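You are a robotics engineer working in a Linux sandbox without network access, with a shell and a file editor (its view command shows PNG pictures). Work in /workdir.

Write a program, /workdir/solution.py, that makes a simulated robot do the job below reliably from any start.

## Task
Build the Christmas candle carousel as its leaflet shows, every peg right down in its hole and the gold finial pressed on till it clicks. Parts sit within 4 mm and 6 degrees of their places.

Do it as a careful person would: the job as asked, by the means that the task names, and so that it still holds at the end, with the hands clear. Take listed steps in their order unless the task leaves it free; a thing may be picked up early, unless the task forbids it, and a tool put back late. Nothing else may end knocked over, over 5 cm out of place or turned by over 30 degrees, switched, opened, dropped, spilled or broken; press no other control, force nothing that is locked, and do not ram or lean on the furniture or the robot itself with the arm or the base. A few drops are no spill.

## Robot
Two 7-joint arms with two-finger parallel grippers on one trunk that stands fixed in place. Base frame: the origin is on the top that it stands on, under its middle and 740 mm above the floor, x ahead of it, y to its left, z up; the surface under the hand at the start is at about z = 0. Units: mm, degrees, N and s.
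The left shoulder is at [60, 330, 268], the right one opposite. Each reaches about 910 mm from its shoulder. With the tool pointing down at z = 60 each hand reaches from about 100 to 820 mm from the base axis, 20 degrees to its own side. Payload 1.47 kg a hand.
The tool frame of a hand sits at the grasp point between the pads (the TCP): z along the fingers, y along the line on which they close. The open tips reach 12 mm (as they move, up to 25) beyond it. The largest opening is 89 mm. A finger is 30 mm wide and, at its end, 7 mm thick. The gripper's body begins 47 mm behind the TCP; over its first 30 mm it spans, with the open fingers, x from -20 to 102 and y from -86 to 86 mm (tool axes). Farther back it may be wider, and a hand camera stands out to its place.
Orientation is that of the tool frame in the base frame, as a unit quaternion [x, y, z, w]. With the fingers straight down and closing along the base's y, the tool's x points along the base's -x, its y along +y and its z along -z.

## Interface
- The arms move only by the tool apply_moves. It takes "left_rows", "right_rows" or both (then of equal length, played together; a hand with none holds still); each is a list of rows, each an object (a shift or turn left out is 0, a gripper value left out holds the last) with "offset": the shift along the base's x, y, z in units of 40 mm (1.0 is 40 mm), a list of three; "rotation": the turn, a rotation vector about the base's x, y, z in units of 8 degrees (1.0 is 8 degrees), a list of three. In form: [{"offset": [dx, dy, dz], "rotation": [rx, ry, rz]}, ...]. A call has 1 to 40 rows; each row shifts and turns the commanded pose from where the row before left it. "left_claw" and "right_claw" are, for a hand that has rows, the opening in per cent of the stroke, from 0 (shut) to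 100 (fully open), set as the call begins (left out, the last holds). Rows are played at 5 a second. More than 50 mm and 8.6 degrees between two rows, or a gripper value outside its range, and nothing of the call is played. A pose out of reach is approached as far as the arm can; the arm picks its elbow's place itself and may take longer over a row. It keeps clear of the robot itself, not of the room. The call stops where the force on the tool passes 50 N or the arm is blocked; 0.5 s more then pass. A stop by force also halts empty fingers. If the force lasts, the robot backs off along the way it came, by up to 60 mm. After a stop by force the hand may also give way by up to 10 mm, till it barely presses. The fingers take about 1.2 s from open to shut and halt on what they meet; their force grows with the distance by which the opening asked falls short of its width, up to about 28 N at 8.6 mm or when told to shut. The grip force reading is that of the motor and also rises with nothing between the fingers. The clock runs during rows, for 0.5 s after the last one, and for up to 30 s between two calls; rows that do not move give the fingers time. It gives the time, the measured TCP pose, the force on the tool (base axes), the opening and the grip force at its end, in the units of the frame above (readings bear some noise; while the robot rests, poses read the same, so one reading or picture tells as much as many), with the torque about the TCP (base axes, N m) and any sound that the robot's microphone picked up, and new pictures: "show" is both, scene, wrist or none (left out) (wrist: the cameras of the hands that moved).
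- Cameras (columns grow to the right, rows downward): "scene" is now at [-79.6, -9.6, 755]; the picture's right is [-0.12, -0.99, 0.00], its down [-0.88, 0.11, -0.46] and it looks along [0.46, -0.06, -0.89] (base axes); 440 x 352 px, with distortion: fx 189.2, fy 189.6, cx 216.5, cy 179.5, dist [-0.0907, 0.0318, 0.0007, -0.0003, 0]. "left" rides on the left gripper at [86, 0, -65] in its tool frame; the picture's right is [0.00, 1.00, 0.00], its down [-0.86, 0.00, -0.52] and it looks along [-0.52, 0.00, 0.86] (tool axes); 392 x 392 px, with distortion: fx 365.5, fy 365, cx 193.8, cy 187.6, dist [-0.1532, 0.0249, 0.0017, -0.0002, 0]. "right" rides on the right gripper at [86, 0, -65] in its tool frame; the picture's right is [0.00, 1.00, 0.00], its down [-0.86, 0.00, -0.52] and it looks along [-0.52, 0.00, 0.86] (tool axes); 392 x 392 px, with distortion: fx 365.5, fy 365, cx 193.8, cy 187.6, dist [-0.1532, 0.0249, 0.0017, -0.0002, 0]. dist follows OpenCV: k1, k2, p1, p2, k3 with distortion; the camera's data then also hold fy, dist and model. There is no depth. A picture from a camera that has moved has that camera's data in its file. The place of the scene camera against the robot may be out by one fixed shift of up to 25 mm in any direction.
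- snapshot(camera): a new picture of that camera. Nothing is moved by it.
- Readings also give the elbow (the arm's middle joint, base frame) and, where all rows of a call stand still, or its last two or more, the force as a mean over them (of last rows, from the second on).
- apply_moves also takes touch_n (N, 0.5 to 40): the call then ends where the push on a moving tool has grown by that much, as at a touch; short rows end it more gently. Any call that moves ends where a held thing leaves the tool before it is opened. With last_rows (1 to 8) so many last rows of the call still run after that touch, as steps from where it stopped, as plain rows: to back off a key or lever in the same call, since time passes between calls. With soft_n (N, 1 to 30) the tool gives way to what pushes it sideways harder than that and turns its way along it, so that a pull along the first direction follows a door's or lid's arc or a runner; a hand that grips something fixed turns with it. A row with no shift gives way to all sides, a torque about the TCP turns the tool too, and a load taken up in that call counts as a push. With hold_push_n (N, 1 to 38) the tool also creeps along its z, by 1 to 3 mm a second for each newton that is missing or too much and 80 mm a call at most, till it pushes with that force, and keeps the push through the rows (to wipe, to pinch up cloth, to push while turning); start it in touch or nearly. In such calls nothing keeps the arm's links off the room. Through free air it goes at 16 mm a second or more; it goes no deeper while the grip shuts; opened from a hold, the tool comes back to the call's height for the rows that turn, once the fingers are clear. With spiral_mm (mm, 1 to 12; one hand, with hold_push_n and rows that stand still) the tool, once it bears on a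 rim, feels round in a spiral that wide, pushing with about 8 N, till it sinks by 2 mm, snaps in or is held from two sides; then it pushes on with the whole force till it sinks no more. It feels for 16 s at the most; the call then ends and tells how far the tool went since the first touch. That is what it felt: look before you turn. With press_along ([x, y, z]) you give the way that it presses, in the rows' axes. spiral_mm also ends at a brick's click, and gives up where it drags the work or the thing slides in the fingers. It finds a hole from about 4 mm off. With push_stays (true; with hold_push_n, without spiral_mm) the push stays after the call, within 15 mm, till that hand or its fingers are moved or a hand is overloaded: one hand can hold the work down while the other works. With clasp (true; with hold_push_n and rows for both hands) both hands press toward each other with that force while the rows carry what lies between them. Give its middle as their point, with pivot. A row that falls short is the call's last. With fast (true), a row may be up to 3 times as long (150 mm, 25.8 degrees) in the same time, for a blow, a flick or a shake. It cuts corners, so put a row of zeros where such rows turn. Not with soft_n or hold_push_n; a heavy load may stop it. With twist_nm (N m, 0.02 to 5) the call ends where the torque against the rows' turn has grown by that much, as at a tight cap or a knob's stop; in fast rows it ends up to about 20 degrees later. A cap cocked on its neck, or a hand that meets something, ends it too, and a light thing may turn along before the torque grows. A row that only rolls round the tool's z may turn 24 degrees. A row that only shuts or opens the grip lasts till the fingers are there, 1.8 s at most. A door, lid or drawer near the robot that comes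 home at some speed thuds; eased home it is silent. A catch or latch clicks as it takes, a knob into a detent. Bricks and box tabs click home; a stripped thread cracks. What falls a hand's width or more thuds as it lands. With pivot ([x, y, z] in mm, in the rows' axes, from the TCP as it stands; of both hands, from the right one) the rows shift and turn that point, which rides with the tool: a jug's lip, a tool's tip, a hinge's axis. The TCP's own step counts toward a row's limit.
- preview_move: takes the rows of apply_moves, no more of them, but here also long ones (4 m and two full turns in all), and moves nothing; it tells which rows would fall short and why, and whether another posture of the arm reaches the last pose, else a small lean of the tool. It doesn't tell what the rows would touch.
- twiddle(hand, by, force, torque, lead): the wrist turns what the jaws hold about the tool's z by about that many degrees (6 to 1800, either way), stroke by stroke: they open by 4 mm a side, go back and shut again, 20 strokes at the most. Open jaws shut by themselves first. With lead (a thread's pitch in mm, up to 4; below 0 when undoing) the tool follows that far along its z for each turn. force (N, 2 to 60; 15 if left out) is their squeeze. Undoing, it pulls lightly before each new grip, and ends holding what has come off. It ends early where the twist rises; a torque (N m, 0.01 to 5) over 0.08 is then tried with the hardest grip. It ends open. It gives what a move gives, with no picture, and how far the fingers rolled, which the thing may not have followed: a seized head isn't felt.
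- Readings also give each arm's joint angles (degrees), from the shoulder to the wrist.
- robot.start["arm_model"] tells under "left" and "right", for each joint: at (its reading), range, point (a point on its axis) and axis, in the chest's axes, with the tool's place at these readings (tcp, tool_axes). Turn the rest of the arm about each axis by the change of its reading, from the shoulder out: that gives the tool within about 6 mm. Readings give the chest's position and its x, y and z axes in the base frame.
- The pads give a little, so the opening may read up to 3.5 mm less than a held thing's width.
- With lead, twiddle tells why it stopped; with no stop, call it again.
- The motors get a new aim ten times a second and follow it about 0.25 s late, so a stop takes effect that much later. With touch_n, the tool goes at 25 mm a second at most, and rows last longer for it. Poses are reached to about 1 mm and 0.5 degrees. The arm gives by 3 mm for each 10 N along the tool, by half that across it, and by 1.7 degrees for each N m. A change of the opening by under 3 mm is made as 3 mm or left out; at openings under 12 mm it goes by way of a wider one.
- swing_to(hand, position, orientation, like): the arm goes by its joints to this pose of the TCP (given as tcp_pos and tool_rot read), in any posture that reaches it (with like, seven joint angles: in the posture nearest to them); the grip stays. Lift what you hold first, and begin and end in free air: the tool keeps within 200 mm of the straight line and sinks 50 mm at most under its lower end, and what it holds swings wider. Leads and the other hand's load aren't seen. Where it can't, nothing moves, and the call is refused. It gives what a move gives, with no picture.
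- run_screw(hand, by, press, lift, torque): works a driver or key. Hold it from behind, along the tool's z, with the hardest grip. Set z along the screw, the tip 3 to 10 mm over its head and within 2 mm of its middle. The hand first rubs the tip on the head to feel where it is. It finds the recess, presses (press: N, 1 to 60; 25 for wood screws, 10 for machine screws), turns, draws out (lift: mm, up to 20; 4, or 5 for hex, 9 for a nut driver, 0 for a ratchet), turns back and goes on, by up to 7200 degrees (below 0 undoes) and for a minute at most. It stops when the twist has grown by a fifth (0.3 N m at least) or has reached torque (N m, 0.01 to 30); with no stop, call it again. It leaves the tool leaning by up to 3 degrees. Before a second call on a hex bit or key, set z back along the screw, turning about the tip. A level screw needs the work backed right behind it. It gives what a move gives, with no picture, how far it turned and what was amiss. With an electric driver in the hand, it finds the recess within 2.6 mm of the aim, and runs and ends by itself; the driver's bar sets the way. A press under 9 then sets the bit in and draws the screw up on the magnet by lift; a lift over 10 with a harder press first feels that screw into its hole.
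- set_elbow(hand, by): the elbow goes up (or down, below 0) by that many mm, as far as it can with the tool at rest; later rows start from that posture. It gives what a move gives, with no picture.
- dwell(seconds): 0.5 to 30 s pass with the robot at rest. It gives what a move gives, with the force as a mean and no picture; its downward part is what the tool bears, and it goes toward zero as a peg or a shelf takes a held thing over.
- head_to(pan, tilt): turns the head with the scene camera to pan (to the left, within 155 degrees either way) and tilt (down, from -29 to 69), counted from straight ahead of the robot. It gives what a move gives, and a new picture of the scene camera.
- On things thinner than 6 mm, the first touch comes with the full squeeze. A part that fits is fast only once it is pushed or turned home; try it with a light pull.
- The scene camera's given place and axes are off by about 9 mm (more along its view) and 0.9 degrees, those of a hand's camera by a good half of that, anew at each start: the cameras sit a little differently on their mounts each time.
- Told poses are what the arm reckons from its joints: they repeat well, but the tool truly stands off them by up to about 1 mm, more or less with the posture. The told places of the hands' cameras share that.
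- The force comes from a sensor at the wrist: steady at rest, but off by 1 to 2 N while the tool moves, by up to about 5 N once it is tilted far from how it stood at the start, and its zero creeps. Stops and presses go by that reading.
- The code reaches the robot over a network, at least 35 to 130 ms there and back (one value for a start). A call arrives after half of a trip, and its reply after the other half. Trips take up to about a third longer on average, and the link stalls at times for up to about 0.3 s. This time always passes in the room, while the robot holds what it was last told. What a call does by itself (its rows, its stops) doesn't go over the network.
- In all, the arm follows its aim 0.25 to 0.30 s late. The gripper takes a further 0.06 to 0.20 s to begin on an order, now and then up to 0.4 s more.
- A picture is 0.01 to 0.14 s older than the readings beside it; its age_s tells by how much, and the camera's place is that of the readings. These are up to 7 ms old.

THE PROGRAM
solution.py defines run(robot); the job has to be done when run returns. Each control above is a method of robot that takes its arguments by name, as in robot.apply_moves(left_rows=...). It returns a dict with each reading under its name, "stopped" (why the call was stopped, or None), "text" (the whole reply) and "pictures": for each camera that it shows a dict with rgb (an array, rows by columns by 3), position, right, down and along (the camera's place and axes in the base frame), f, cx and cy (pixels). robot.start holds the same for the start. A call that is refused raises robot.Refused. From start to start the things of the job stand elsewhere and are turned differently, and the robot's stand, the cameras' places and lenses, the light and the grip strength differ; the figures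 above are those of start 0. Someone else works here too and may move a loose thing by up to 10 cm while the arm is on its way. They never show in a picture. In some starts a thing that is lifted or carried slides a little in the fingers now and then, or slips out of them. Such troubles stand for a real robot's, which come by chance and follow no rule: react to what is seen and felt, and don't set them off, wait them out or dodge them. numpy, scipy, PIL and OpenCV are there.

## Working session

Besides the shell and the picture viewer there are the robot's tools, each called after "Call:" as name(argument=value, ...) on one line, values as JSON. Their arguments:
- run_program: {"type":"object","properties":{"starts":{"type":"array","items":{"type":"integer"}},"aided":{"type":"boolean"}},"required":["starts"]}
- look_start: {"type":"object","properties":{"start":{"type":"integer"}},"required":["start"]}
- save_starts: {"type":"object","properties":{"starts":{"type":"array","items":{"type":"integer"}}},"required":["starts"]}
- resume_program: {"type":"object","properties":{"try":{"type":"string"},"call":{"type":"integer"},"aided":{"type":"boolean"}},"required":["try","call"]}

Start 0 reads:
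time: 0.0
left_tcp_pos: [377.4, 103.8, 329.4]
left_tool_rot: [0.0, 1.0, 0.0, 0.0]
left_force: [0.0, 0.0, 0.0]
left_torque: [0.0, 0.0, 0.0]
left_gripper_width: 88.8
left_finger_force: 0.1
left_joint angles: [44.0, -17.5, -7.3, 117.9, -2.2, 79.4, -142.5]
left_elbow: [37.0, 360.9, 563.1]
right_tcp_pos: [401.4, -229.3, 320.7]
right_tool_rot: [0.0, 1.0, 0.0, 0.0]
right_force: [0.0, 0.0, 0.0]
right_torque: [0.0, 0.0, 0.0]
right_gripper_width: 88.8
right_finger_force: 0.1
right_joint angles: [76.8, -37.6, -44.1, 123.6, -25.2, 85.7, -138.8]
right_elbow: [61.0, -483.0, 523.1]
chest position: [0.0, 0.0, 267.9]
chest axes: [[1.0, -0.0002, 0.0], [0.0002, 1.0, 0.0], [0.0, 0.0, 1.0]]
head pan, tilt: [-6.9, 62.7]
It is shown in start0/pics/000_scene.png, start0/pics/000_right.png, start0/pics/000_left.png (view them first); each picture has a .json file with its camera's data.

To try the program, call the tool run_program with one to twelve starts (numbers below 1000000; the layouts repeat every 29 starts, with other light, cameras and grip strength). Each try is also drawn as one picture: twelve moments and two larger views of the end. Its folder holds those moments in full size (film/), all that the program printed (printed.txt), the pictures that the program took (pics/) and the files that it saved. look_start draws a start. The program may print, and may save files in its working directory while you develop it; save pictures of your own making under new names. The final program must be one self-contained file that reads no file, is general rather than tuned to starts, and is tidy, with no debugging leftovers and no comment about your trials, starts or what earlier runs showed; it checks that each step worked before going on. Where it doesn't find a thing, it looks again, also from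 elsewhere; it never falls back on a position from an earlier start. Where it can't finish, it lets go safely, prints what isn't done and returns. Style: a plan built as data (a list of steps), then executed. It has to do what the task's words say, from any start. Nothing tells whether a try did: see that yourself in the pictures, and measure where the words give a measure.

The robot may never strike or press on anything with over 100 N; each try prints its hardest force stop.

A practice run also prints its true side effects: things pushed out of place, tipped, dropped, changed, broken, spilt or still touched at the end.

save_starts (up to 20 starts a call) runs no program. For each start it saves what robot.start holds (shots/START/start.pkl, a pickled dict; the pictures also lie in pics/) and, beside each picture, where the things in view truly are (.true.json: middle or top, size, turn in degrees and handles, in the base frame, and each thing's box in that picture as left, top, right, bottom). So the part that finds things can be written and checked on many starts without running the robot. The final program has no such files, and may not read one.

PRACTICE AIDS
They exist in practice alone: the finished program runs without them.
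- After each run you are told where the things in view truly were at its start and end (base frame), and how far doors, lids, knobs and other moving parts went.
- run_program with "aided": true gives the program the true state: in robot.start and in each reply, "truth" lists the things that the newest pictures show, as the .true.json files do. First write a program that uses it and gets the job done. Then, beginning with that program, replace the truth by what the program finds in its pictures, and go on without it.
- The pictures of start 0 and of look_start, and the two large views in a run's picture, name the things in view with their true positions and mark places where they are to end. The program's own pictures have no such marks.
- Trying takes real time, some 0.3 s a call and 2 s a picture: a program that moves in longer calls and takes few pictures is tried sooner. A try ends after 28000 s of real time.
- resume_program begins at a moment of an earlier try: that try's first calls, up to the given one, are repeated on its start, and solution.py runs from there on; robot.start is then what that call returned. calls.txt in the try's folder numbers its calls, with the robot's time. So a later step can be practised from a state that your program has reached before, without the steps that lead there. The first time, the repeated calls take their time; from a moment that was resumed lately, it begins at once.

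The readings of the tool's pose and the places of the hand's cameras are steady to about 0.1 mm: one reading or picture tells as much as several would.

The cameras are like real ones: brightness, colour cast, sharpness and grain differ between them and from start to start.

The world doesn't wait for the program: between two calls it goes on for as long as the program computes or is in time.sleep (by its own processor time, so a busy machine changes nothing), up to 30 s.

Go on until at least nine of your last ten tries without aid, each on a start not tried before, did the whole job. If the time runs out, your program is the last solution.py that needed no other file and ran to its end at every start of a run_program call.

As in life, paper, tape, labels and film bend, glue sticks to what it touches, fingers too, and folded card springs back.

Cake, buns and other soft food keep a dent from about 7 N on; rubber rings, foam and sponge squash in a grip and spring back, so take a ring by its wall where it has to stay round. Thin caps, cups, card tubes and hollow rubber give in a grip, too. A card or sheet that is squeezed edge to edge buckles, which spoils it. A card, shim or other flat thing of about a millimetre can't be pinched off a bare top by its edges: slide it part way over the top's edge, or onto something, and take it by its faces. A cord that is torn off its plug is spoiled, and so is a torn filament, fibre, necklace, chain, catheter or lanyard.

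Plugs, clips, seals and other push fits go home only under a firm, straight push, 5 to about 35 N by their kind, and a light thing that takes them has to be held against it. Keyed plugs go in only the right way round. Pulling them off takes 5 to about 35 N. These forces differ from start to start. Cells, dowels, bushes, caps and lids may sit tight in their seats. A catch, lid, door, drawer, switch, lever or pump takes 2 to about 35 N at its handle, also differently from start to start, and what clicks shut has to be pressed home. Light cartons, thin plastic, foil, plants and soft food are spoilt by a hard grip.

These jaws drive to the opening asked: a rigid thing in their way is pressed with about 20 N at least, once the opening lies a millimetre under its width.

```bash
cd /workdir; ls -laR . | head -50; cat start0/pics/*.json; nproc; free -g
```

```text
.:
total 16
drwxr-xr-x  4 agent agent 4096 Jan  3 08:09 .
drwxr-xr-x 22 root  root  4096 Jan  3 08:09 ..
drwxr-xr-x  2 agent agent 4096 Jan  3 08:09 pics
drwxr-xr-x  3 agent agent 4096 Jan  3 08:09 start0

./pics:
total 8
drwxr-xr-x 2 agent agent 4096 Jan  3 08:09 .
drwxr-xr-x 4 agent agent 4096 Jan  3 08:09 ..

./start0:
total 12
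drwxr-xr-x 3 agent agent 4096 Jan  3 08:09 .
drwxr-xr-x 4 agent agent 4096 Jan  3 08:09 ..
drwxr-xr-x 2 agent agent 4096 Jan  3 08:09 pics

./start0/pics:
total 644
drwxr-xr-x 2 agent agent   4096 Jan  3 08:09 .
drwxr-xr-x 3 agent agent   4096 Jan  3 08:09 ..
-rw-r--r-- 1 agent agent    272 Jan  1  1970 000_left.json
-rw-r--r-- 1 agent agent 215368 Jan  1  1970 000_left.png
-rw-r--r-- 1 agent agent    272 Jan  1  1970 000_right.json
-rw-r--r-- 1 agent agent 180804 Jan  1  1970 000_right.png
-rw-r--r-- 1 agent agent    272 Jan  1  1970 000_scene.json
-rw-r--r-- 1 agent agent 235140 Jan  1  1970 000_scene.png
{"position": [290.9, 103.7, 394.4], "right": [0.0014, 1.0, 0.0007], "down": [0.8572, -0.0015, 0.5151], "along": [0.5151, -0.0001, -0.8572], "f": 365.5, "cx": 193.8, "cy": 187.6, "fy": 365.0, "dist": [-0.1532, 0.0249, 0.0017, -0.0002, 0], "model": "radial", "age_s": 0.027}{"position": [314.3, -228.6, 384.4], "right": [0.0005, 1.0, 0.0009], "down": [0.8567, -0.0008, 0.5158], "along": [0.5158, 0.0005, -0.8567], "f": 365.5, "cx": 193.8, "cy": 187.6, "fy": 365.0, "dist": [-0.1532, 0.0249, 0.0017, -0.0002, 0], "model": "radial", "age_s": 0.052}{"position": [-79.6, -9.6, 755.0], "right": [-0.12, -0.9928, 0.0], "down": [-0.8818, 0.1066, -0.4594], "along": [0.4561, -0.0551, -0.8882], "f": 189.2, "cx": 216.5, "cy": 179.5, "fy": 189.6, "dist": [-0.0907, 0.0318, 0.0007, -0.0003, 0], "model": "radial", "age_s": 0.051}2
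               total        used        free      shared  buff/cache   available
Mem:               3           0           3           0           0           3
Swap:              0           0           0
```

View /workdir/start0/pics/000_scene.png

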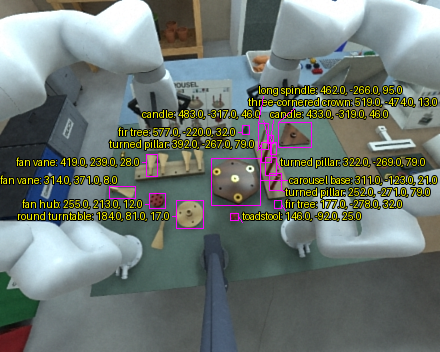

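View /workdir/start0/pics/000_right.png

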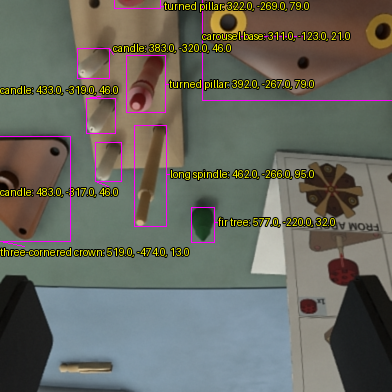

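View /workdir/start0/pics/000_left.png

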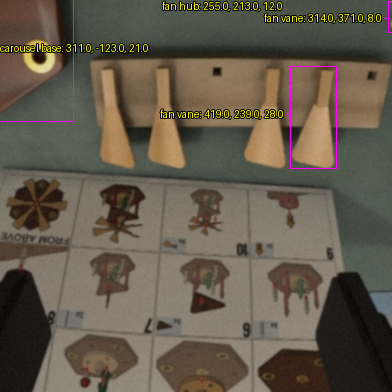

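Call:
save_starts(starts=[0,1,2,3,4,5,6,7,8,9,10,11,12,13,14,15,16,17,18,19])

```text
shots/0: start.pkl, pics/000_scene.true.json, pics/000_right.true.json, pics/000_left.true.json
shots/1: start.pkl, pics/000_scene.true.json, pics/000_right.true.json, pics/000_left.true.json
shots/2: start.pkl, pics/000_scene.true.json, pics/000_right.true.json, pics/000_left.true.json
shots/3: start.pkl, pics/000_scene.true.json, pics/000_right.true.json, pics/000_left.true.json
shots/4: start.pkl, pics/000_scene.true.json, pics/000_right.true.json, pics/000_left.true.json
shots/5: start.pkl, pics/000_scene.true.json, pics/000_right.true.json, pics/000_left.true.json
shots/6: start.pkl, pics/000_scene.true.json, pics/000_right.true.json, pics/000_left.true.json
shots/7: start.pkl, pics/000_scene.true.json, pics/000_right.true.json, pics/000_left.true.json
shots/8: start.pkl, pics/000_scene.true.json, pics/000_right.true.json, pics/000_left.true.json
shots/9: start.pkl, pics/000_scene.true.json, pics/000_right.true.json, pics/000_left.true.json
shots/10: start.pkl, pics/000_scene.true.json, pics/000_right.true.json, pics/000_left.true.json
shots/11: start.pkl, pics/000_scene.true.json, pics/000_right.true.json, pics/000_left.true.json
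shots/12: start.pkl, pics/000_scene.true.json, pics/000_right.true.json, pics/000_left.true.json
shots/13: start.pkl, pics/000_scene.true.json, pics/000_right.true.json, pics/000_left.true.json
shots/14: start.pkl, pics/000_scene.true.json, pics/000_right.true.json, pics/000_left.true.json
shots/15: start.pkl, pics/000_scene.true.json, pics/000_right.true.json, pics/000_left.true.json
shots/16: start.pkl, pics/000_scene.true.json, pics/000_right.true.json, pics/000_left.true.json
shots/17: start.pkl, pics/000_scene.true.json, pics/000_right.true.json, pics/000_left.true.json
shots/18: start.pkl, pics/000_scene.true.json, pics/000_right.true.json, pics/000_left.true.json
shots/19: start.pkl, pics/000_scene.true.json, pics/000_right.true.json, pics/000_left.true.json
```

Call:
look_start(start=0)

```text
time: 0.0
left_tcp_pos: [377.4, 103.8, 329.4]
left_tool_rot: [0.0, 1.0, 0.0, 0.0]
left_force: [0.0, 0.0, 0.0]
left_torque: [0.0, 0.0, 0.0]
left_gripper_width: 88.8
left_finger_force: 0.1
left_joint angles: [44.0, -17.5, -7.3, 117.9, -2.2, 79.4, -142.5]
left_elbow: [37.0, 360.9, 563.1]
right_tcp_pos: [401.4, -229.3, 320.7]
right_tool_rot: [0.0, 1.0, 0.0, 0.0]
right_force: [0.0, 0.0, 0.0]
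right_torque: [0.0, 0.0, 0.0]
right_gripper_width: 88.8
right_finger_force: 0.1
right_joint angles: [76.8, -37.6, -44.1, 123.6, -25.2, 85.7, -138.8]
right_elbow: [61.0, -483.0, 523.1]
chest position: [0.0, 0.0, 267.9]
chest axes: [[1.0, -0.0002, 0.0], [0.0002, 1.0, 0.0], [0.0, 0.0, 1.0]]
head pan, tilt: [-6.9, 62.7]
pictures: runs/002_start0/pics/000_scene.png, runs/002_start0/pics/000_right.png, runs/002_start0/pics/000_left.png
```

```bash
cd /workdir; ls -R shots/0 runs; python3 -c "
import json,pickle
for c in ['scene','left','right']:
    d=json.load(open(f'shots/0/pics/000_{c}.true.json'))
    print(c,type(d))
    for t in (d if isinstance(d,list) else d.items()): print(t)
s=pickle.load(open('shots/0/start.pkl','rb'))
for k,v in s.items():
    if k!='pictures': print(k,v)
print({k:(v if k!='rgb' else v.shape) for k,v in s['pictures']['left'].items()})
"; python3 -V; pip list 2>/dev/null
```

```text
runs:
002_start0

runs/002_start0:
pics

runs/002_start0/pics:
000_left.json
000_left.png
000_right.json
000_right.png
000_scene.json
000_scene.png

shots/0:
pics
start.pkl

shots/0/pics:
000_left.json
000_left.png
000_left.true.json
000_right.json
000_right.png
000_right.true.json
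000_scene.json
000_scene.png
000_scene.true.json
scene <class 'dict'>
('time_s', 0.0)
('things', [{'name': 'carousel base', 'centre': [311.0, -123.0, 21.0], 'size': [197.0, 224.0, 41.0], 'yaw': -91.0, 'tilt': 0, 'foot_top_z': [0.0, 41.0], 'box': [211, 158, 260, 205]}, {'name': 'round turntable', 'centre': [184.0, 81.0, 17.0], 'size': [110.0, 110.0, 34.0], 'yaw': -72.0, 'tilt': 0, 'foot_top_z': [0.0, 34.0], 'box': [176, 200, 203, 228]}, {'name': 'toadstool', 'centre': [146.0, -92.0, 25.0], 'size': [30.0, 30.0, 50.0], 'yaw': -112.0, 'tilt': 0, 'foot_top_z': [0.0, 50.0], 'box': [230, 213, 238, 220]}, {'name': 'fir tree', 'centre': [177.0, -278.0, 32.0], 'size': [28.0, 28.0, 64.0], 'yaw': -31.0, 'tilt': 0, 'foot_top_z': [0.0, 64.0], 'box': [274, 200, 281, 208]}, {'name': 'fir tree', 'centre': [577.0, -220.0, 32.0], 'size': [28.0, 28.0, 64.0], 'yaw': 21.0, 'tilt': 0, 'foot_top_z': [0.0, 64.0], 'box': [242, 125, 249, 134]}, {'name': 'turned pillar', 'centre': [252.0, -271.0, 79.0], 'size': [17.0, 17.0, 143.0], 'yaw': -89.0, 'tilt': 0, 'foot_top_z': [7.0, 150.0], 'box': [269, 173, 281, 190]}, {'name': 'turned pillar', 'centre': [322.0, -269.0, 79.0], 'size': [17.0, 17.0, 143.0], 'yaw': -89.0, 'tilt': 0, 'foot_top_z': [7.0, 150.0], 'box': [265, 157, 276, 175]}, {'name': 'turned pillar', 'centre': [392.0, -267.0, 79.0], 'size': [17.0, 17.0, 143.0], 'yaw': -89.0, 'tilt': 0, 'foot_top_z': [7.0, 150.0], 'box': [261, 142, 271, 162]}, {'name': 'candle', 'centre': [383.0, -320.0, 46.0], 'size': [14.0, 14.0, 80.0], 'yaw': -89.0, 'tilt': 0, 'foot_top_z': [6.0, 86.0]}, {'name': 'candle', 'centre': [433.0, -319.0, 46.0], 'size': [14.0, 14.0, 80.0], 'yaw': -89.0, 'tilt': 0, 'foot_top_z': [6.0, 86.0], 'box': [270, 142, 276, 154]}, {'name': 'candle', 'centre': [483.0, -317.0, 46.0], 'size': [14.0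, 14.0, 80.0], 'yaw': -89.0, 'tilt': 0, 'foot_top_z': [6.0, 86.0], 'box': [267, 135, 273, 143]}, {'name': 'three-cornered crown', 'centre': [519.0, -474.0, 13.0], 'size': [165.0, 147.0, 26.0], 'yaw': 149.0, 'tilt': 0, 'foot_top_z': [0.0, 26.0], 'box': [278, 122, 311, 147]}, {'name': 'long spindle', 'centre': [462.0, -266.0, 95.0], 'size': [12.0, 12.0, 178.0], 'yaw': -89.0, 'tilt': 0, 'foot_top_z': [6.0, 184.0], 'box': [258, 123, 268, 149]}, {'name': 'fan hub', 'centre': [255.0, 213.0, 12.0], 'size': [58.0, 58.0, 24.0], 'yaw': 169.0, 'tilt': 0, 'foot_top_z': [0.0, 24.0], 'box': [149, 193, 165, 208]}, {'name': 'fan vane', 'centre': [314.0, 371.0, 8.0], 'size': [107.0, 43.0, 40.0], 'yaw': -107.0, 'tilt': 31, 'foot_top_z': [-32.0, 47.0], 'box': [109, 186, 135, 198]}, {'name': 'fan vane', 'centre': [419.0, 239.0, 28.0], 'size': [107.0, 43.0, 40.0], 'yaw': 0.0, 'tilt': 0, 'foot_top_z': [8.0, 48.0], 'box': [146, 154, 157, 176]}])
left <class 'dict'>
('time_s', 0.0)
('things', [{'name': 'carousel base', 'centre': [311.0, -123.0, 21.0], 'size': [197.0, 224.0, 41.0], 'yaw': -91.0, 'tilt': 0, 'foot_top_z': [0.0, 41.0], 'box': [-20, -23, 73, 121]}, {'name': 'round turntable', 'centre': [184.0, 81.0, 17.0], 'size': [110.0, 110.0, 34.0], 'yaw': -72.0, 'tilt': 0, 'foot_top_z': [0.0, 34.0]}, {'name': 'toadstool', 'centre': [146.0, -92.0, 25.0], 'size': [30.0, 30.0, 50.0], 'yaw': -112.0, 'tilt': 0, 'foot_top_z': [0.0, 50.0]}, {'name': 'fir tree', 'centre': [177.0, -278.0, 32.0], 'size': [28.0, 28.0, 64.0], 'yaw': -31.0, 'tilt': 0, 'foot_top_z': [0.0, 64.0]}, {'name': 'fir tree', 'centre': [577.0, -220.0, 32.0], 'size': [28.0, 28.0, 64.0], 'yaw': 21.0, 'tilt': 0, 'foot_top_z': [0.0, 64.0]}, {'name': 'turned pillar', 'centre': [252.0, -271.0, 79.0], 'size': [17.0, 17.0, 143.0], 'yaw': -89.0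, 'tilt': 0, 'foot_top_z': [7.0, 150.0]}, {'name': 'turned pillar', 'centre': [322.0, -269.0, 79.0], 'size': [17.0, 17.0, 143.0], 'yaw': -89.0, 'tilt': 0, 'foot_top_z': [7.0, 150.0]}, {'name': 'turned pillar', 'centre': [392.0, -267.0, 79.0], 'size': [17.0, 17.0, 143.0], 'yaw': -89.0, 'tilt': 0, 'foot_top_z': [7.0, 150.0]}, {'name': 'candle', 'centre': [383.0, -320.0, 46.0], 'size': [14.0, 14.0, 80.0], 'yaw': -89.0, 'tilt': 0, 'foot_top_z': [6.0, 86.0]}, {'name': 'candle', 'centre': [433.0, -319.0, 46.0], 'size': [14.0, 14.0, 80.0], 'yaw': -89.0, 'tilt': 0, 'foot_top_z': [6.0, 86.0]}, {'name': 'candle', 'centre': [483.0, -317.0, 46.0], 'size': [14.0, 14.0, 80.0], 'yaw': -89.0, 'tilt': 0, 'foot_top_z': [6.0, 86.0]}, {'name': 'three-cornered crown', 'centre': [519.0, -474.0, 13.0], 'size': [165.0, 147.0, 26.0], 'yaw': 149.0, 'tilt': 0, 'foot_top_z': [0.0, 26.0]}, {'name': 'long spindle', 'centre': [462.0, -266.0, 95.0], 'size': [12.0, 12.0, 178.0], 'yaw': -89.0, 'tilt': 0, 'foot_top_z': [6.0, 184.0]}, {'name': 'fan hub', 'centre': [255.0, 213.0, 12.0], 'size': [58.0, 58.0, 24.0], 'yaw': 169.0, 'tilt': 0, 'foot_top_z': [0.0, 24.0], 'box': [289, -24, 320, -18]}, {'name': 'fan vane', 'centre': [314.0, 371.0, 8.0], 'size': [107.0, 43.0, 40.0], 'yaw': -107.0, 'tilt': 31, 'foot_top_z': [-32.0, 47.0], 'box': [388, 1, 402, 32]}, {'name': 'fan vane', 'centre': [419.0, 239.0, 28.0], 'size': [107.0, 43.0, 40.0], 'yaw': 0.0, 'tilt': 0, 'foot_top_z': [8.0, 48.0], 'box': [290, 66, 336, 168]}])
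right <class 'dict'>
('time_s', 0.0)
('things', [{'name': 'carousel base', 'centre': [311.0, -123.0, 21.0], 'size': [197.0, 224.0, 41.0], 'yaw': -91.0, 'tilt': 0, 'foot_top_z': [0.0, 41.0], 'box': [202, -27, 407, 100]}, {'name': 'round turntable', 'centre': [184.0, 81.0, 17.0], 'size': [110.0, 110.0, 34.0], 'yaw': -72.0, 'tilt': 0, 'foot_top_z': [0.0, 34.0]}, {'name': 'toadstool', 'centre': [146.0, -92.0, 25.0], 'size': [30.0, 30.0, 50.0], 'yaw': -112.0, 'tilt': 0, 'foot_top_z': [0.0, 50.0]}, {'name': 'fir tree', 'centre': [177.0, -278.0, 32.0], 'size': [28.0, 28.0, 64.0], 'yaw': -31.0, 'tilt': 0, 'foot_top_z': [0.0, 64.0]}, {'name': 'fir tree', 'centre': [577.0, -220.0, 32.0], 'size': [28.0, 28.0, 64.0], 'yaw': 21.0, 'tilt': 0, 'foot_top_z': [0.0, 64.0], 'box': [191, 207, 214, 242]}, {'name': 'turned pillar', 'centre': [252.0, -271.0, 79.0], 'size': [17.0, 17.0, 143.0], 'yaw': -89.0, 'tilt': 0, 'foot_top_z': [7.0, 150.0]}, {'name': 'turned pillar', 'centre': [322.0, -269.0, 79.0], 'size': [17.0, 17.0, 143.0], 'yaw': -89.0, 'tilt': 0, 'foot_top_z': [7.0, 150.0], 'box': [114, -24, 160, 8]}, {'name': 'turned pillar', 'centre': [392.0, -267.0, 79.0], 'size': [17.0, 17.0, 143.0], 'yaw': -89.0, 'tilt': 0, 'foot_top_z': [7.0, 150.0], 'box': [126, 55, 165, 112]}, {'name': 'candle', 'centre': [383.0, -320.0, 46.0], 'size': [14.0, 14.0, 80.0], 'yaw': -89.0, 'tilt': 0, 'foot_top_z': [6.0, 86.0], 'box': [77, 48, 109, 78]}, {'name': 'candle', 'centre': [433.0, -319.0, 46.0], 'size': [14.0, 14.0, 80.0], 'yaw': -89.0, 'tilt': 0, 'foot_top_z': [6.0, 86.0], 'box': [86, 98, 115, 133]}, {'name': 'candle', 'centre': [483.0, -317.0, 46.0], 'size': [14.0, 14.0, 80.0], 'yaw': -89.0, 'tilt': 0, 'foot_top_z': [6.0, 86.0], 'box': [95, 142, 121, 181]}, {'name': 'three-cornered crown', 'centre': [519.0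, -474.0, 13.0], 'size': [165.0, 147.0, 26.0], 'yaw': 149.0, 'tilt': 0, 'foot_top_z': [0.0, 26.0], 'box': [-21, 136, 70, 241]}, {'name': 'long spindle', 'centre': [462.0, -266.0, 95.0], 'size': [12.0, 12.0, 178.0], 'yaw': -89.0, 'tilt': 0, 'foot_top_z': [6.0, 184.0], 'box': [134, 125, 166, 226]}, {'name': 'fan hub', 'centre': [255.0, 213.0, 12.0], 'size': [58.0, 58.0, 24.0], 'yaw': 169.0, 'tilt': 0, 'foot_top_z': [0.0, 24.0]}, {'name': 'fan vane', 'centre': [314.0, 371.0, 8.0], 'size': [107.0, 43.0, 40.0], 'yaw': -107.0, 'tilt': 31, 'foot_top_z': [-32.0, 47.0]}, {'name': 'fan vane', 'centre': [419.0, 239.0, 28.0], 'size': [107.0, 43.0, 40.0], 'yaw': 0.0, 'tilt': 0, 'foot_top_z': [8.0, 48.0]}])
stopped None
text time: 0.0
left_tcp_pos: [377.4, 103.8, 329.4]
left_tool_rot: [0.0, 1.0, 0.0, 0.0]
left_force: [0.0, 0.0, 0.0]
left_torque: [0.0, 0.0, 0.0]
left_gripper_width: 88.8
left_finger_force: 0.1
left_joint angles: [44.0, -17.5, -7.3, 117.9, -2.2, 79.4, -142.5]
left_elbow: [37.0, 360.9, 563.1]
right_tcp_pos: [401.4, -229.3, 320.7]
right_tool_rot: [0.0, 1.0, 0.0, 0.0]
right_force: [0.0, 0.0, 0.0]
right_torque: [0.0, 0.0, 0.0]
right_gripper_width: 88.8
right_finger_force: 0.1
right_joint angles: [76.8, -37.6, -44.1, 123.6, -25.2, 85.7, -138.8]
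right_elbow: [61.0, -483.0, 523.1]
chest position: [0.0, 0.0, 267.9]
chest axes: [[1.0, -0.0002, 0.0], [0.0002, 1.0, 0.0], [0.0, 0.0, 1.0]]
head pan, tilt: [-6.9, 62.7]
time 0.0
left_tcp_pos [377.4, 103.8, 329.4]
left_tool_rot [0.0, 1.0, 0.0, 0.0]
left_force [0.0, 0.0, 0.0]
left_torque [0.0, 0.0, 0.0]
left_gripper_width 88.8
left_finger_force 0.1
left_joint angles [44.0, -17.5, -7.3, 117.9, -2.2, 79.4, -142.5]
left_elbow [37.0, 360.9, 563.1]
right_tcp_pos [401.4, -229.3, 320.7]
right_tool_rot [0.0, 1.0, 0.0, 0.0]
right_force [0.0, 0.0, 0.0]
right_torque [0.0, 0.0, 0.0]
right_gripper_width 88.8
right_finger_force 0.1
right_joint angles [76.8, -37.6, -44.1, 123.6, -25.2, 85.7, -138.8]
right_elbow [61.0, -483.0, 523.1]
chest position [0.0, 0.0, 267.9]
chest axes [[1.0, -0.0002, 0.0], [0.0002, 1.0, 0.0], [0.0, 0.0, 1.0]]
head pan, tilt [-6.9, 62.7]
arm_model {'left': {'at': [44.03, -17.48, -7.28, 117.95, -2.21, 79.43, -142.52], 'range': [[-175.0, 175.0], [-116.0, 118.0], [-175.0, 175.0], [-3.0, 181.0], [-175.0, 175.0], [-95.0, 178.0], [-175.0, 175.0]], 'point': [[60.0, 330.0, 0.0], [60.0, 330.0, 0.0], [-3.3, 391.2, 279.5], [37.1, 361.4, 295.1], [317.3, 150.3, 308.3], [317.3, 150.3, 308.3], [377.6, 104.0, 211.3]], 'axis': [[0.0, 0.0, -1.0], [0.6951, 0.7189, 0.0], [0.216, -0.2088, -0.9538], [0.6025, 0.7972, -0.0381], [-0.7799, 0.5983, 0.1838], [0.6086, 0.7935, -0.0002], [0.0005, -0.0001, 1.0]], 'slides': [False, False, False, False, False, False, False], 'tcp': [377.5, 104.0, 61.5], 'tool_axes': [[-1.0, 0.0001, 0.0005], [0.0001, 1.0, 0.0001], [-0.0005, 0.0001, -1.0]]}, 'right': {'at': [76.75, -37.57, -44.14, 123.64, -25.2, 85.68, -138.85], 'range': [[-175.0, 175.0], [-116.0, 118.0], [-175.0, 175.0], [-3.0, 181.0], [-175.0, 175.0], [-95.0, 178.0], [-175.0, 175.0]], 'point': [[60.0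, -330.0, 0.0], [60.0, -330.0, 0.0], [19.1, -503.9, 232.3], [61.5, -483.2, 255.2], [344.2, -279.6, 299.5], [344.2, -279.6, 299.5], [401.4, -229.5, 202.6]], 'axis': [[0.0, 0.0, 1.0], [-0.9734, 0.2291, 0.0], [-0.1397, -0.5935, 0.7926], [-0.572, 0.7018, 0.4246], [0.7503, 0.6569, -0.0749], [-0.6587, 0.7524, 0.0001], [0.0003, 0.0003, -1.0]], 'slides': [False, False, False, False, False, False, False], 'tcp': [401.4, -229.5, 52.8], 'tool_axes': [[-1.0, -0.0009, -0.0003], [-0.0009, 1.0, 0.0003], [0.0003, 0.0003, -1.0]]}}
{'position': array([290.9, 103.7, 394.4]), 'right': array([1.4e-03, 1.0e+00, 7.0e-04]), 'down': array([ 0.8572, -0.0015,  0.5151]), 'along': array([ 5.151e-01, -1.000e-04, -8.572e-01]), 'f': 365.5, 'cx': 193.8, 'cy': 187.6, 'fy': 365.0, 'dist': array([-0.1532,  0.0249,  0.0017, -0.0002,  0.    ]), 'model': 'radial', 'age_s': 0.027, 'rgb': (392, 392, 3)}
Python 3.13.15
```

```bash
cd /workdir; mkdir -p tmp; python3 -c "
import cv2,numpy as np,scipy,pickle
print(cv2.__version__,np.__version__,scipy.__version__)
for g in range(3):
    ims=[]
    for i in range(g*6,g*6+6):
        s=pickle.load(open(f'shots/{i}/start.pkl','rb'))
        im=s['pictures']['scene']['rgb'][50:290,70:370,::-1]
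        im=cv2.resize(im,None,fx=2.2,fy=2.2,interpolation=cv2.INTER_CUBIC)
        cv2.putText(im,str(i),(5,25),0,1,(0,255,255),2)
        ims.append(im)
    cv2.imwrite(f'tmp/m{g}.png',np.vstack([np.hstack(ims[:3]),np.hstack(ims[3:])]))
"; python3 -c "import numba" ; python3 -c "import torch"; python3 -c "import matplotlib";python3 -c "import mujoco"; python3 -c "import sklearn"; which gcc g++ cc
```

```text
4.12.0 2.3.5 1.16.1Traceback (most recent call last):
  File "<string>", line 1, in <module>
    import numba
ModuleNotFoundError: No module named 'numba'
Traceback (most recent call last):
  File "<string>", line 1, in <module>
    import torch
ModuleNotFoundError: No module named 'torch'
Traceback (most recent call last):
  File "<string>", line 1, in <module>
    import matplotlib
ModuleNotFoundError: No module named 'matplotlib'
Traceback (most recent call last):
  File "<string>", line 1, in <module>
    import sklearn
ModuleNotFoundError: No module named 'sklearn'
which: no gcc in (/usr/local/sbin:/usr/local/bin:/usr/sbin:/usr/bin:/sbin:/bin)
which: no g++ in (/usr/local/sbin:/usr/local/bin:/usr/sbin:/usr/bin:/sbin:/bin)
which: no cc in (/usr/local/sbin:/usr/local/bin:/usr/sbin:/usr/bin:/sbin:/bin)
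```

View /workdir/tmp/m0.png

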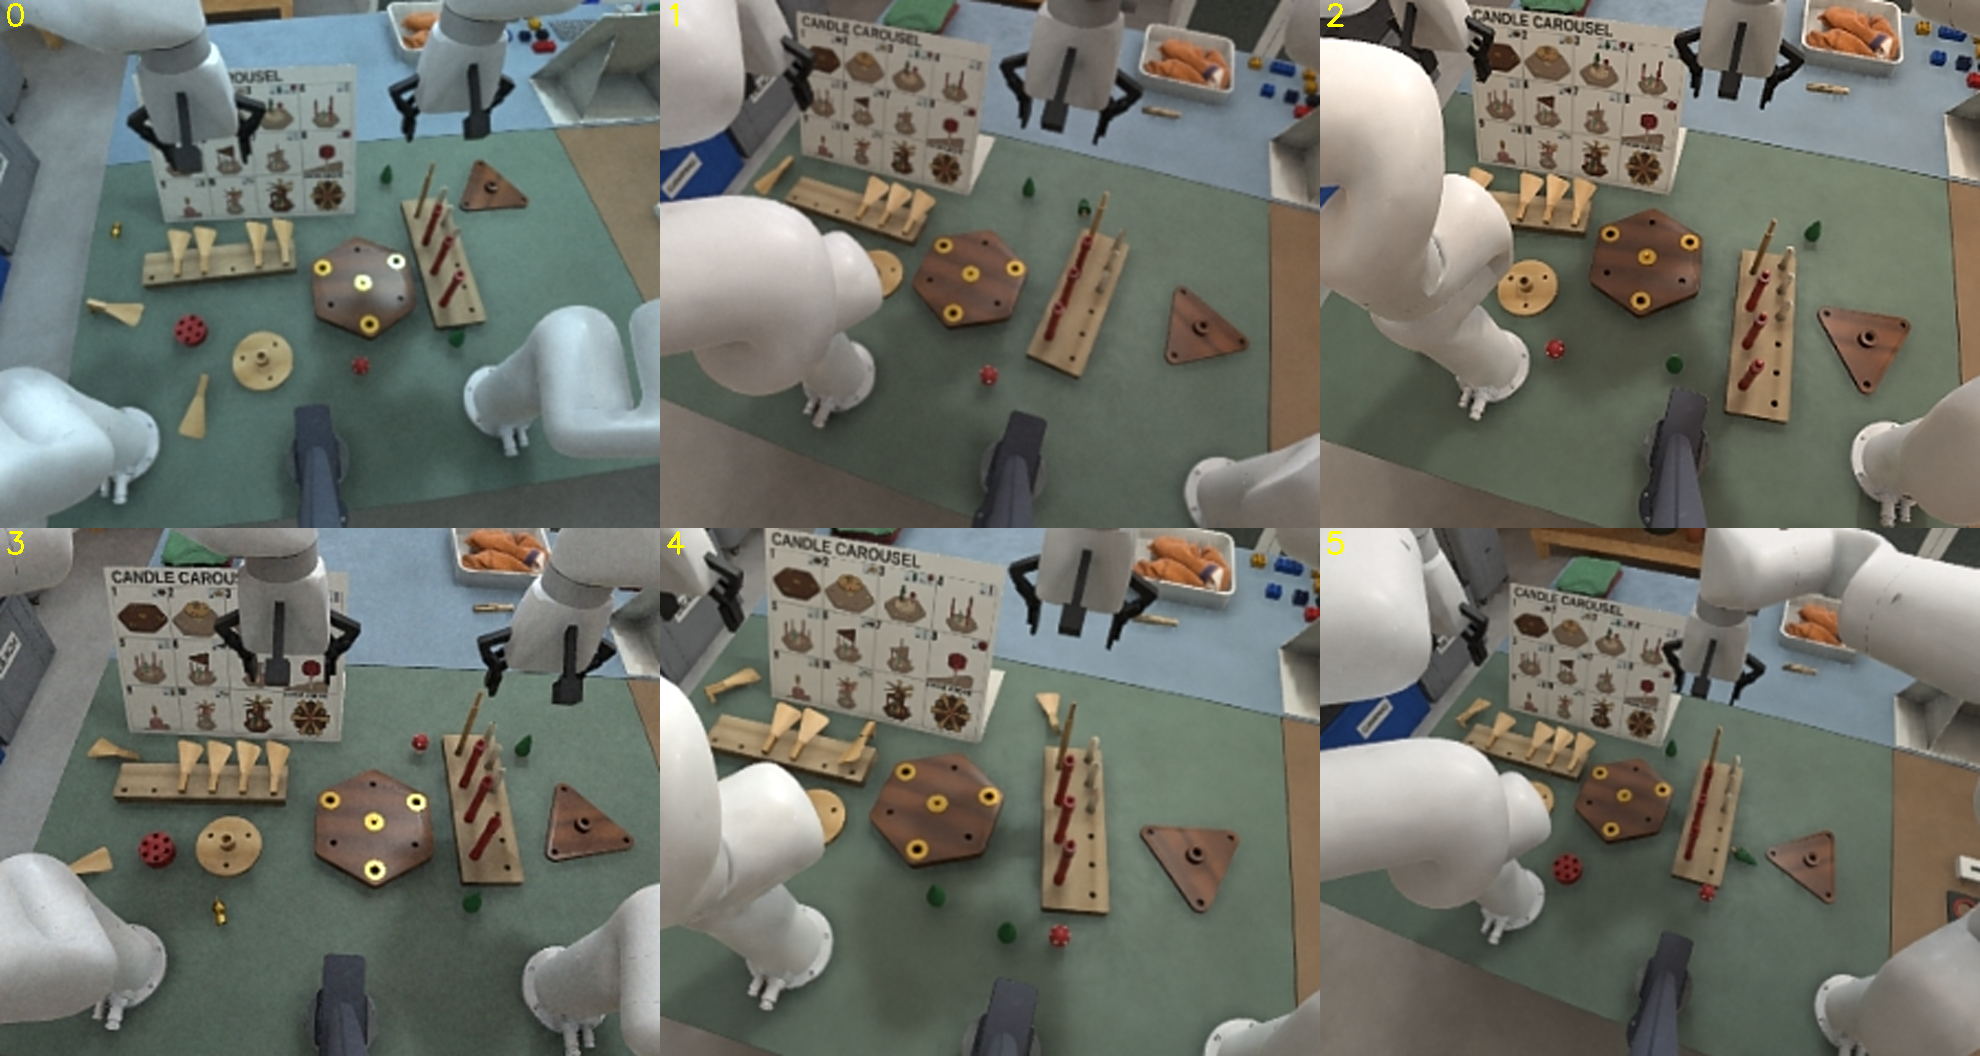

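View /workdir/tmp/m1.png

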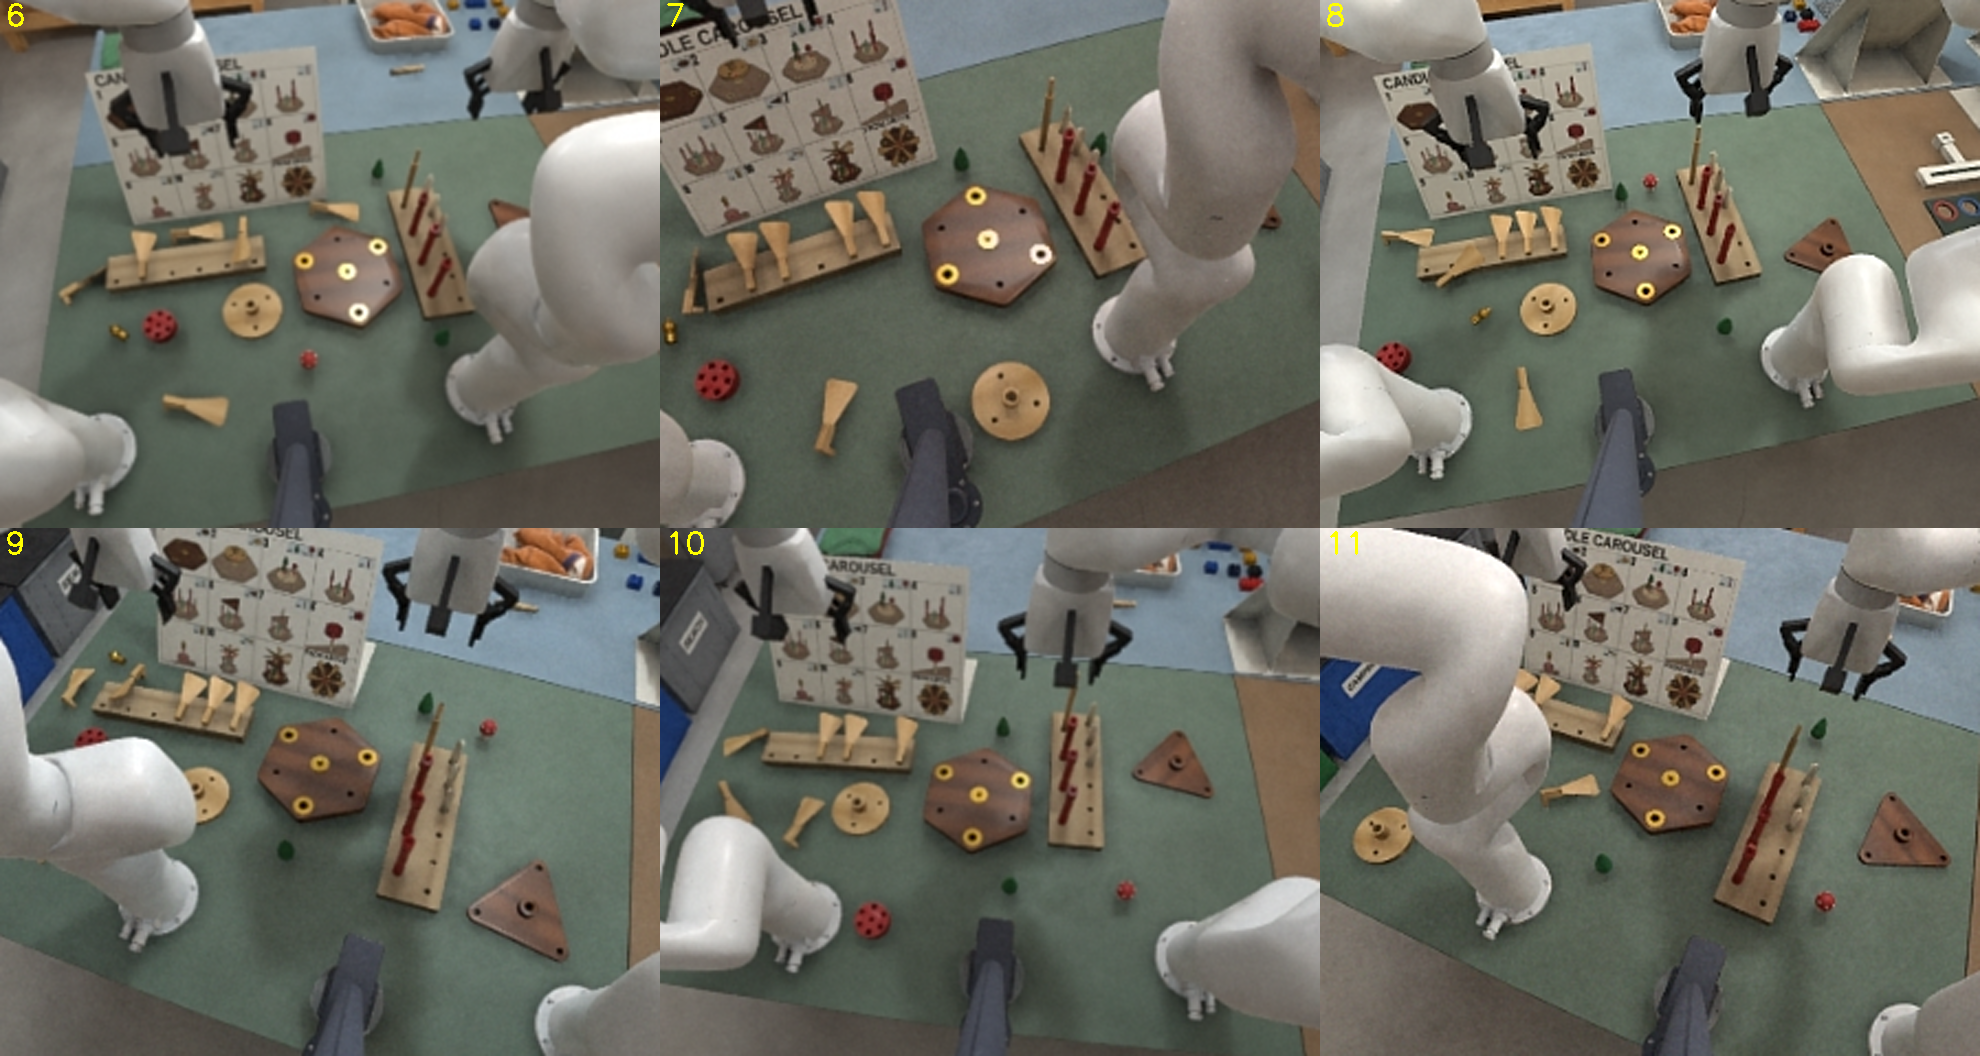

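```bash
cd /workdir; python3 -c "
import json,pickle
from collections import defaultdict
D=defaultdict(list)
for i in range(20):
    seen=set()
    for c in ['scene','left','right']:
        d=json.load(open(f'shots/{i}/pics/000_{c}.true.json'))
        for t in d['things']:
            k=(t['name'],tuple(t['centre']))
            if k in seen: continue
            seen.add(k)
            D[t['name']].append((i,t))
for n,l in D.items():
    print(n, set(tuple(t['size']) for i,t in l), set(k for i,t in l for k in t))
    if n in('candle','turned pillar'): l=l[:9]
    print('  '+'; '.join(f\"{i}:{[int(x) for x in t['centre']]} y{int(t['yaw'])}\"+(f\" t{t['tilt']}\" if t['tilt'] else '') for i,t in l))
"
```

```text
carousel base {(197.0, 224.0, 41.0)} {'name', 'foot_top_z', 'tilt', 'centre', 'box', 'yaw', 'size'}
  0:[311, -123, 21] y-91; 1:[312, 173, 21] y-93; 2:[313, 123, 21] y-83; 3:[316, -43, 21] y-89; 4:[335, 187, 21] y-94; 5:[343, 195, 21] y-89; 6:[316, -138, 21] y-87; 7:[274, -172, 21] y84; 8:[326, -85, 21] y-93; 9:[361, 158, 21] y-91; 10:[318, 57, 21] y-91; 11:[349, 159, 21] y-88; 12:[330, -125, 21] y-90; 13:[330, -125, 21] y-90; 14:[320, -114, 21] y-90; 15:[351, -178, 21] y-92; 16:[335, -132, 21] y-85; 17:[321, -129, 21] y-87; 18:[312, 31, 21] y-81; 19:[361, -175, 21] y-85
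round turntable {(110.0, 110.0, 34.0)} {'name', 'foot_top_z', 'tilt', 'centre', 'box', 'yaw', 'size'}
  0:[184, 81, 17] y-72; 1:[265, 355, 17] y-88; 2:[211, 322, 17] y-74; 3:[269, 200, 17] y-87; 4:[266, 384, 17] y-83; 5:[270, 397, 17] y-80; 6:[275, 50, 17] y-86; 7:[29, -118, 17] y92; 8:[246, 112, 17] y137; 9:[247, 346, 17] y73; 10:[277, 281, 17] y-98; 11:[54, 601, 17] y-74; 12:[124, 7, 17] y13; 13:[272, 56, 17] y0; 14:[219, 99, 17] y-87; 15:[275, 49, 17] y-91; 16:[138, 95, 17] y24; 17:[145, 57, 17] y-180; 18:[83, 179, 17] y-164; 19:[138, -11, 17] y162
toadstool {(30.0, 30.0, 50.0)} {'name', 'foot_top_z', 'tilt', 'centre', 'box', 'yaw', 'size'}
  0:[146, -92, 25] y-112; 1:[132, 80, 25] y-38; 2:[106, 227, 25] y-88; 3:[486, -128, 25] y99; 4:[167, -45, 25] y-18; 5:[185, -31, 25] y-84; 6:[154, -39, 25] y107; 7:[256, -461, 25] y-172; 8:[500, -140, 25] y81; 9:[529, -113, 25] y-67; 10:[159, -212, 25] y34; 11:[222, -153, 25] y-53; 12:[186, -180, 25] y109; 13:[180, -402, 25] y-162; 14:[213, -395, 25] y-111; 15:[157, -200, 25] y105; 17:[214, -399, 25] y119; 18:[541, -106, 25] y122
fir tree {(28.0, 28.0, 64.0)} {'name', 'foot_top_z', 'tilt', 'centre', 'box', 'yaw', 'size'}
  0:[177, -278, 32] y-31; 0:[577, -220, 32] y21; 1:[552, 123, 32] y144; 1:[554, -1, 12] y112 t103; 2:[442, -168, 32] y80; 2:[132, 32, 32] y139; 3:[183, -198, 32] y-12; 3:[492, -324, 32] y-48; 4:[184, 143, 32] y96; 4:[157, 28, 32] y-161; 5:[503, 134, 32] y-153; 5:[293, -88, 12] y1 t103; 6:[157, -282, 32] y-25; 6:[560, -257, 32] y-114; 7:[435, -182, 32] y-149; 7:[385, -419, 32] y178; 8:[485, -72, 32] y-104; 8:[140, -214, 32] y40; 9:[190, 160, 32] y90; 9:[553, 8, 32] y84; 10:[480, 26, 32] y92; 10:[151, -16, 32] y-155; 11:[151, 204, 32] y175; 11:[569, -71, 32] y70; 12:[499, -425, 32] y-67; 12:[480, -63, 32] y78; 13:[236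, -428, 32] y-1; 13:[471, -215, 32] y-95; 14:[179, -338, 32] y134; 14:[533, -341, 32] y56; 15:[150, -297, 32] y147; 15:[267, -456, 12] y109 t103; 16:[177, -241, 32] y145; 17:[476, -150, 32] y-122; 17:[158, -146, 32] y161; 18:[293, -271, 32] y-118; 18:[166, -122, 32] y143; 19:[165, -121, 32] y-71
turned pillar {(17.0, 17.0, 143.0)} {'name', 'foot_top_z', 'tilt', 'centre', 'box', 'yaw', 'size'}
  0:[252, -271, 79] y-89; 0:[322, -269, 79] y-89; 0:[392, -267, 79] y-89; 1:[236, 1, 79] y-98; 1:[306, -8, 79] y-98; 1:[375, -17, 79] y-98; 2:[124, -83, 79] y-86; 2:[194, -78, 79] y-86; 2:[263, -74, 79] y-86
candle {(14.0, 14.0, 80.0)} {'name', 'foot_top_z', 'tilt', 'centre', 'box', 'yaw', 'size'}
  0:[383, -320, 46] y-89; 0:[433, -319, 46] y-89; 0:[483, -317, 46] y-89; 1:[358, -67, 46] y-98; 1:[408, -74, 46] y-98; 1:[457, -81, 46] y-98; 2:[257, -126, 46] y-86; 2:[307, -123, 46] y-86; 2:[357, -120, 46] y-86
three-cornered crown {(165.0, 147.0, 26.0)} {'name', 'foot_top_z', 'tilt', 'centre', 'box', 'yaw', 'size'}
  0:[519, -474, 13] y149; 1:[325, -253, 13] y59; 2:[235, -281, 13] y94; 3:[357, -406, 13] y-78; 4:[370, -250, 13] y-140; 5:[313, -233, 13] y126; 6:[356, -526, 13] y58; 7:[243, -620, 13] y-123; 8:[285, -488, 13] y-122; 9:[235, -232, 13] y-100; 10:[428, -345, 13] y139; 11:[389, -250, 13] y50; 12:[177, -518, 13] y-6; 13:[350, -555, 13] y-173; 14:[397, -493, 13] y80; 15:[278, -583, 13] y12; 16:[421, -479, 13] y7; 17:[480, -489, 13] y-174; 18:[251, -421, 13] y96; 19:[362, -592, 13] y-62
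long spindle {(12.0, 12.0, 178.0)} {'name', 'foot_top_z', 'tilt', 'centre', 'box', 'yaw', 'size'}
  0:[462, -266, 95] y-89; 1:[444, -27, 95] y-98; 2:[333, -69, 95] y-86; 3:[475, -200, 95] y-88; 4:[463, 8, 95] y-80; 5:[461, 34, 95] y-87; 6:[457, -289, 95] y-90; 7:[416, -325, 95] y-87; 8:[490, -234, 95] y-87; 9:[422, -14, 95] y-88; 10:[494, -99, 95] y-89; 11:[419, -22, 95] y-93; 12:[466, -284, 95] y-95; 13:[506, -283, 95] y-82; 14:[460, -284, 95] y-90; 15:[467, -351, 95] y-88; 16:[460, -284, 95] y-90; 17:[470, -276, 95] y-88; 18:[480, -133, 95] y-90; 19:[487, -367, 95] y-90
fan hub {(58.0, 58.0, 24.0)} {'name', 'foot_top_z', 'tilt', 'centre', 'box', 'yaw', 'size'}
  0:[255, 213, 12] y169; 3:[252, 319, 12] y75; 4:[293, 492, 12] y175; 5:[150, 249, 12] y148; 6:[267, 222, 12] y55; 7:[198, 279, 12] y123; 8:[196, 416, 12] y154; 9:[285, 582, 12] y157; 10:[67, 209, 12] y-60; 12:[230, 280, 12] y-62; 13:[285, 194, 12] y14; 14:[160, 222, 12] y-95; 15:[155, -29, 12] y92; 16:[269, 133, 12] y130; 17:[276, 226, 12] y-58; 19:[103, 206, 12] y-138
fan vane {(107.0, 43.0, 40.0)} {'name', 'foot_top_z', 'tilt', 'centre', 'box', 'yaw', 'size'}
  0:[314, 371, 8] y-107 t31; 0:[419, 239, 28] y0; 1:[437, 689, 8] y155 t31; 1:[272, 504, 8] y-91 t31; 1:[269, 651, 8] y98 t31; 2:[342, 637, 8] y-30 t31; 2:[375, 492, 28] y6; 2:[386, 385, 28] y6; 3:[208, 448, 8] y-59 t31; 3:[457, 454, 8] y70 t31; 4:[255, 587, 8] y134 t31; 4:[506, 667, 8] y-32 t31; 5:[472, 666, 8] y-8 t31; 5:[417, 551, 28] y0; 6:[384, 372, 13] y-66 t82; 6:[417, 251, 28] y0; 7:[372, 291, 13] y-19 t82; 7:[366, 198, 28] y1; 8:[472, 412, 8] y-98 t31; 8:[80, 171, 8] y-179 t31; 9:[403, 694, 8] y13 t31; 9:[426, 574, 28] y-178 t10; 10:[236, 386, 8] y-11 t31; 10:[253, 543, 8] y-143 t31; 11:[521, 675, 8] y-39 t31; 11:[427, 528, 28] y2; 11:[428, 474,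 28] y2; 12:[248, 60, 8] y-122 t31; 12:[444, 245, 28] y0; 13:[157, 3, 8] y53 t31; 13:[503, 394, 8] y-40 t31; 14:[503, 345, 12] y-110 t152; 14:[227, 334, 8] y-92 t31; 15:[408, 241, 28] y1; 15:[195, 224, 8] y163 t31; 15:[280, 346, 8] y179 t31; 16:[446, 412, 7] y35 t45; 16:[206, 328, 8] y131 t31; 16:[308, 243, 8] y-106 t31; 16:[418, 195, 29] y144 t5; 17:[399, 378, 8] y11 t31; 17:[430, 240, 28] y4; 18:[383, 517, 13] y-37 t82; 18:[300, 225, 8] y-120 t31; 18:[426, 355, 28] y6; 19:[398, 252, 28] y-2; 19:[396, 198, 28] y-2; 19:[394, 144, 28] y-2; 19:[275, 328, 8] y151 t31; 19:[390, 36, 28] y-2
```

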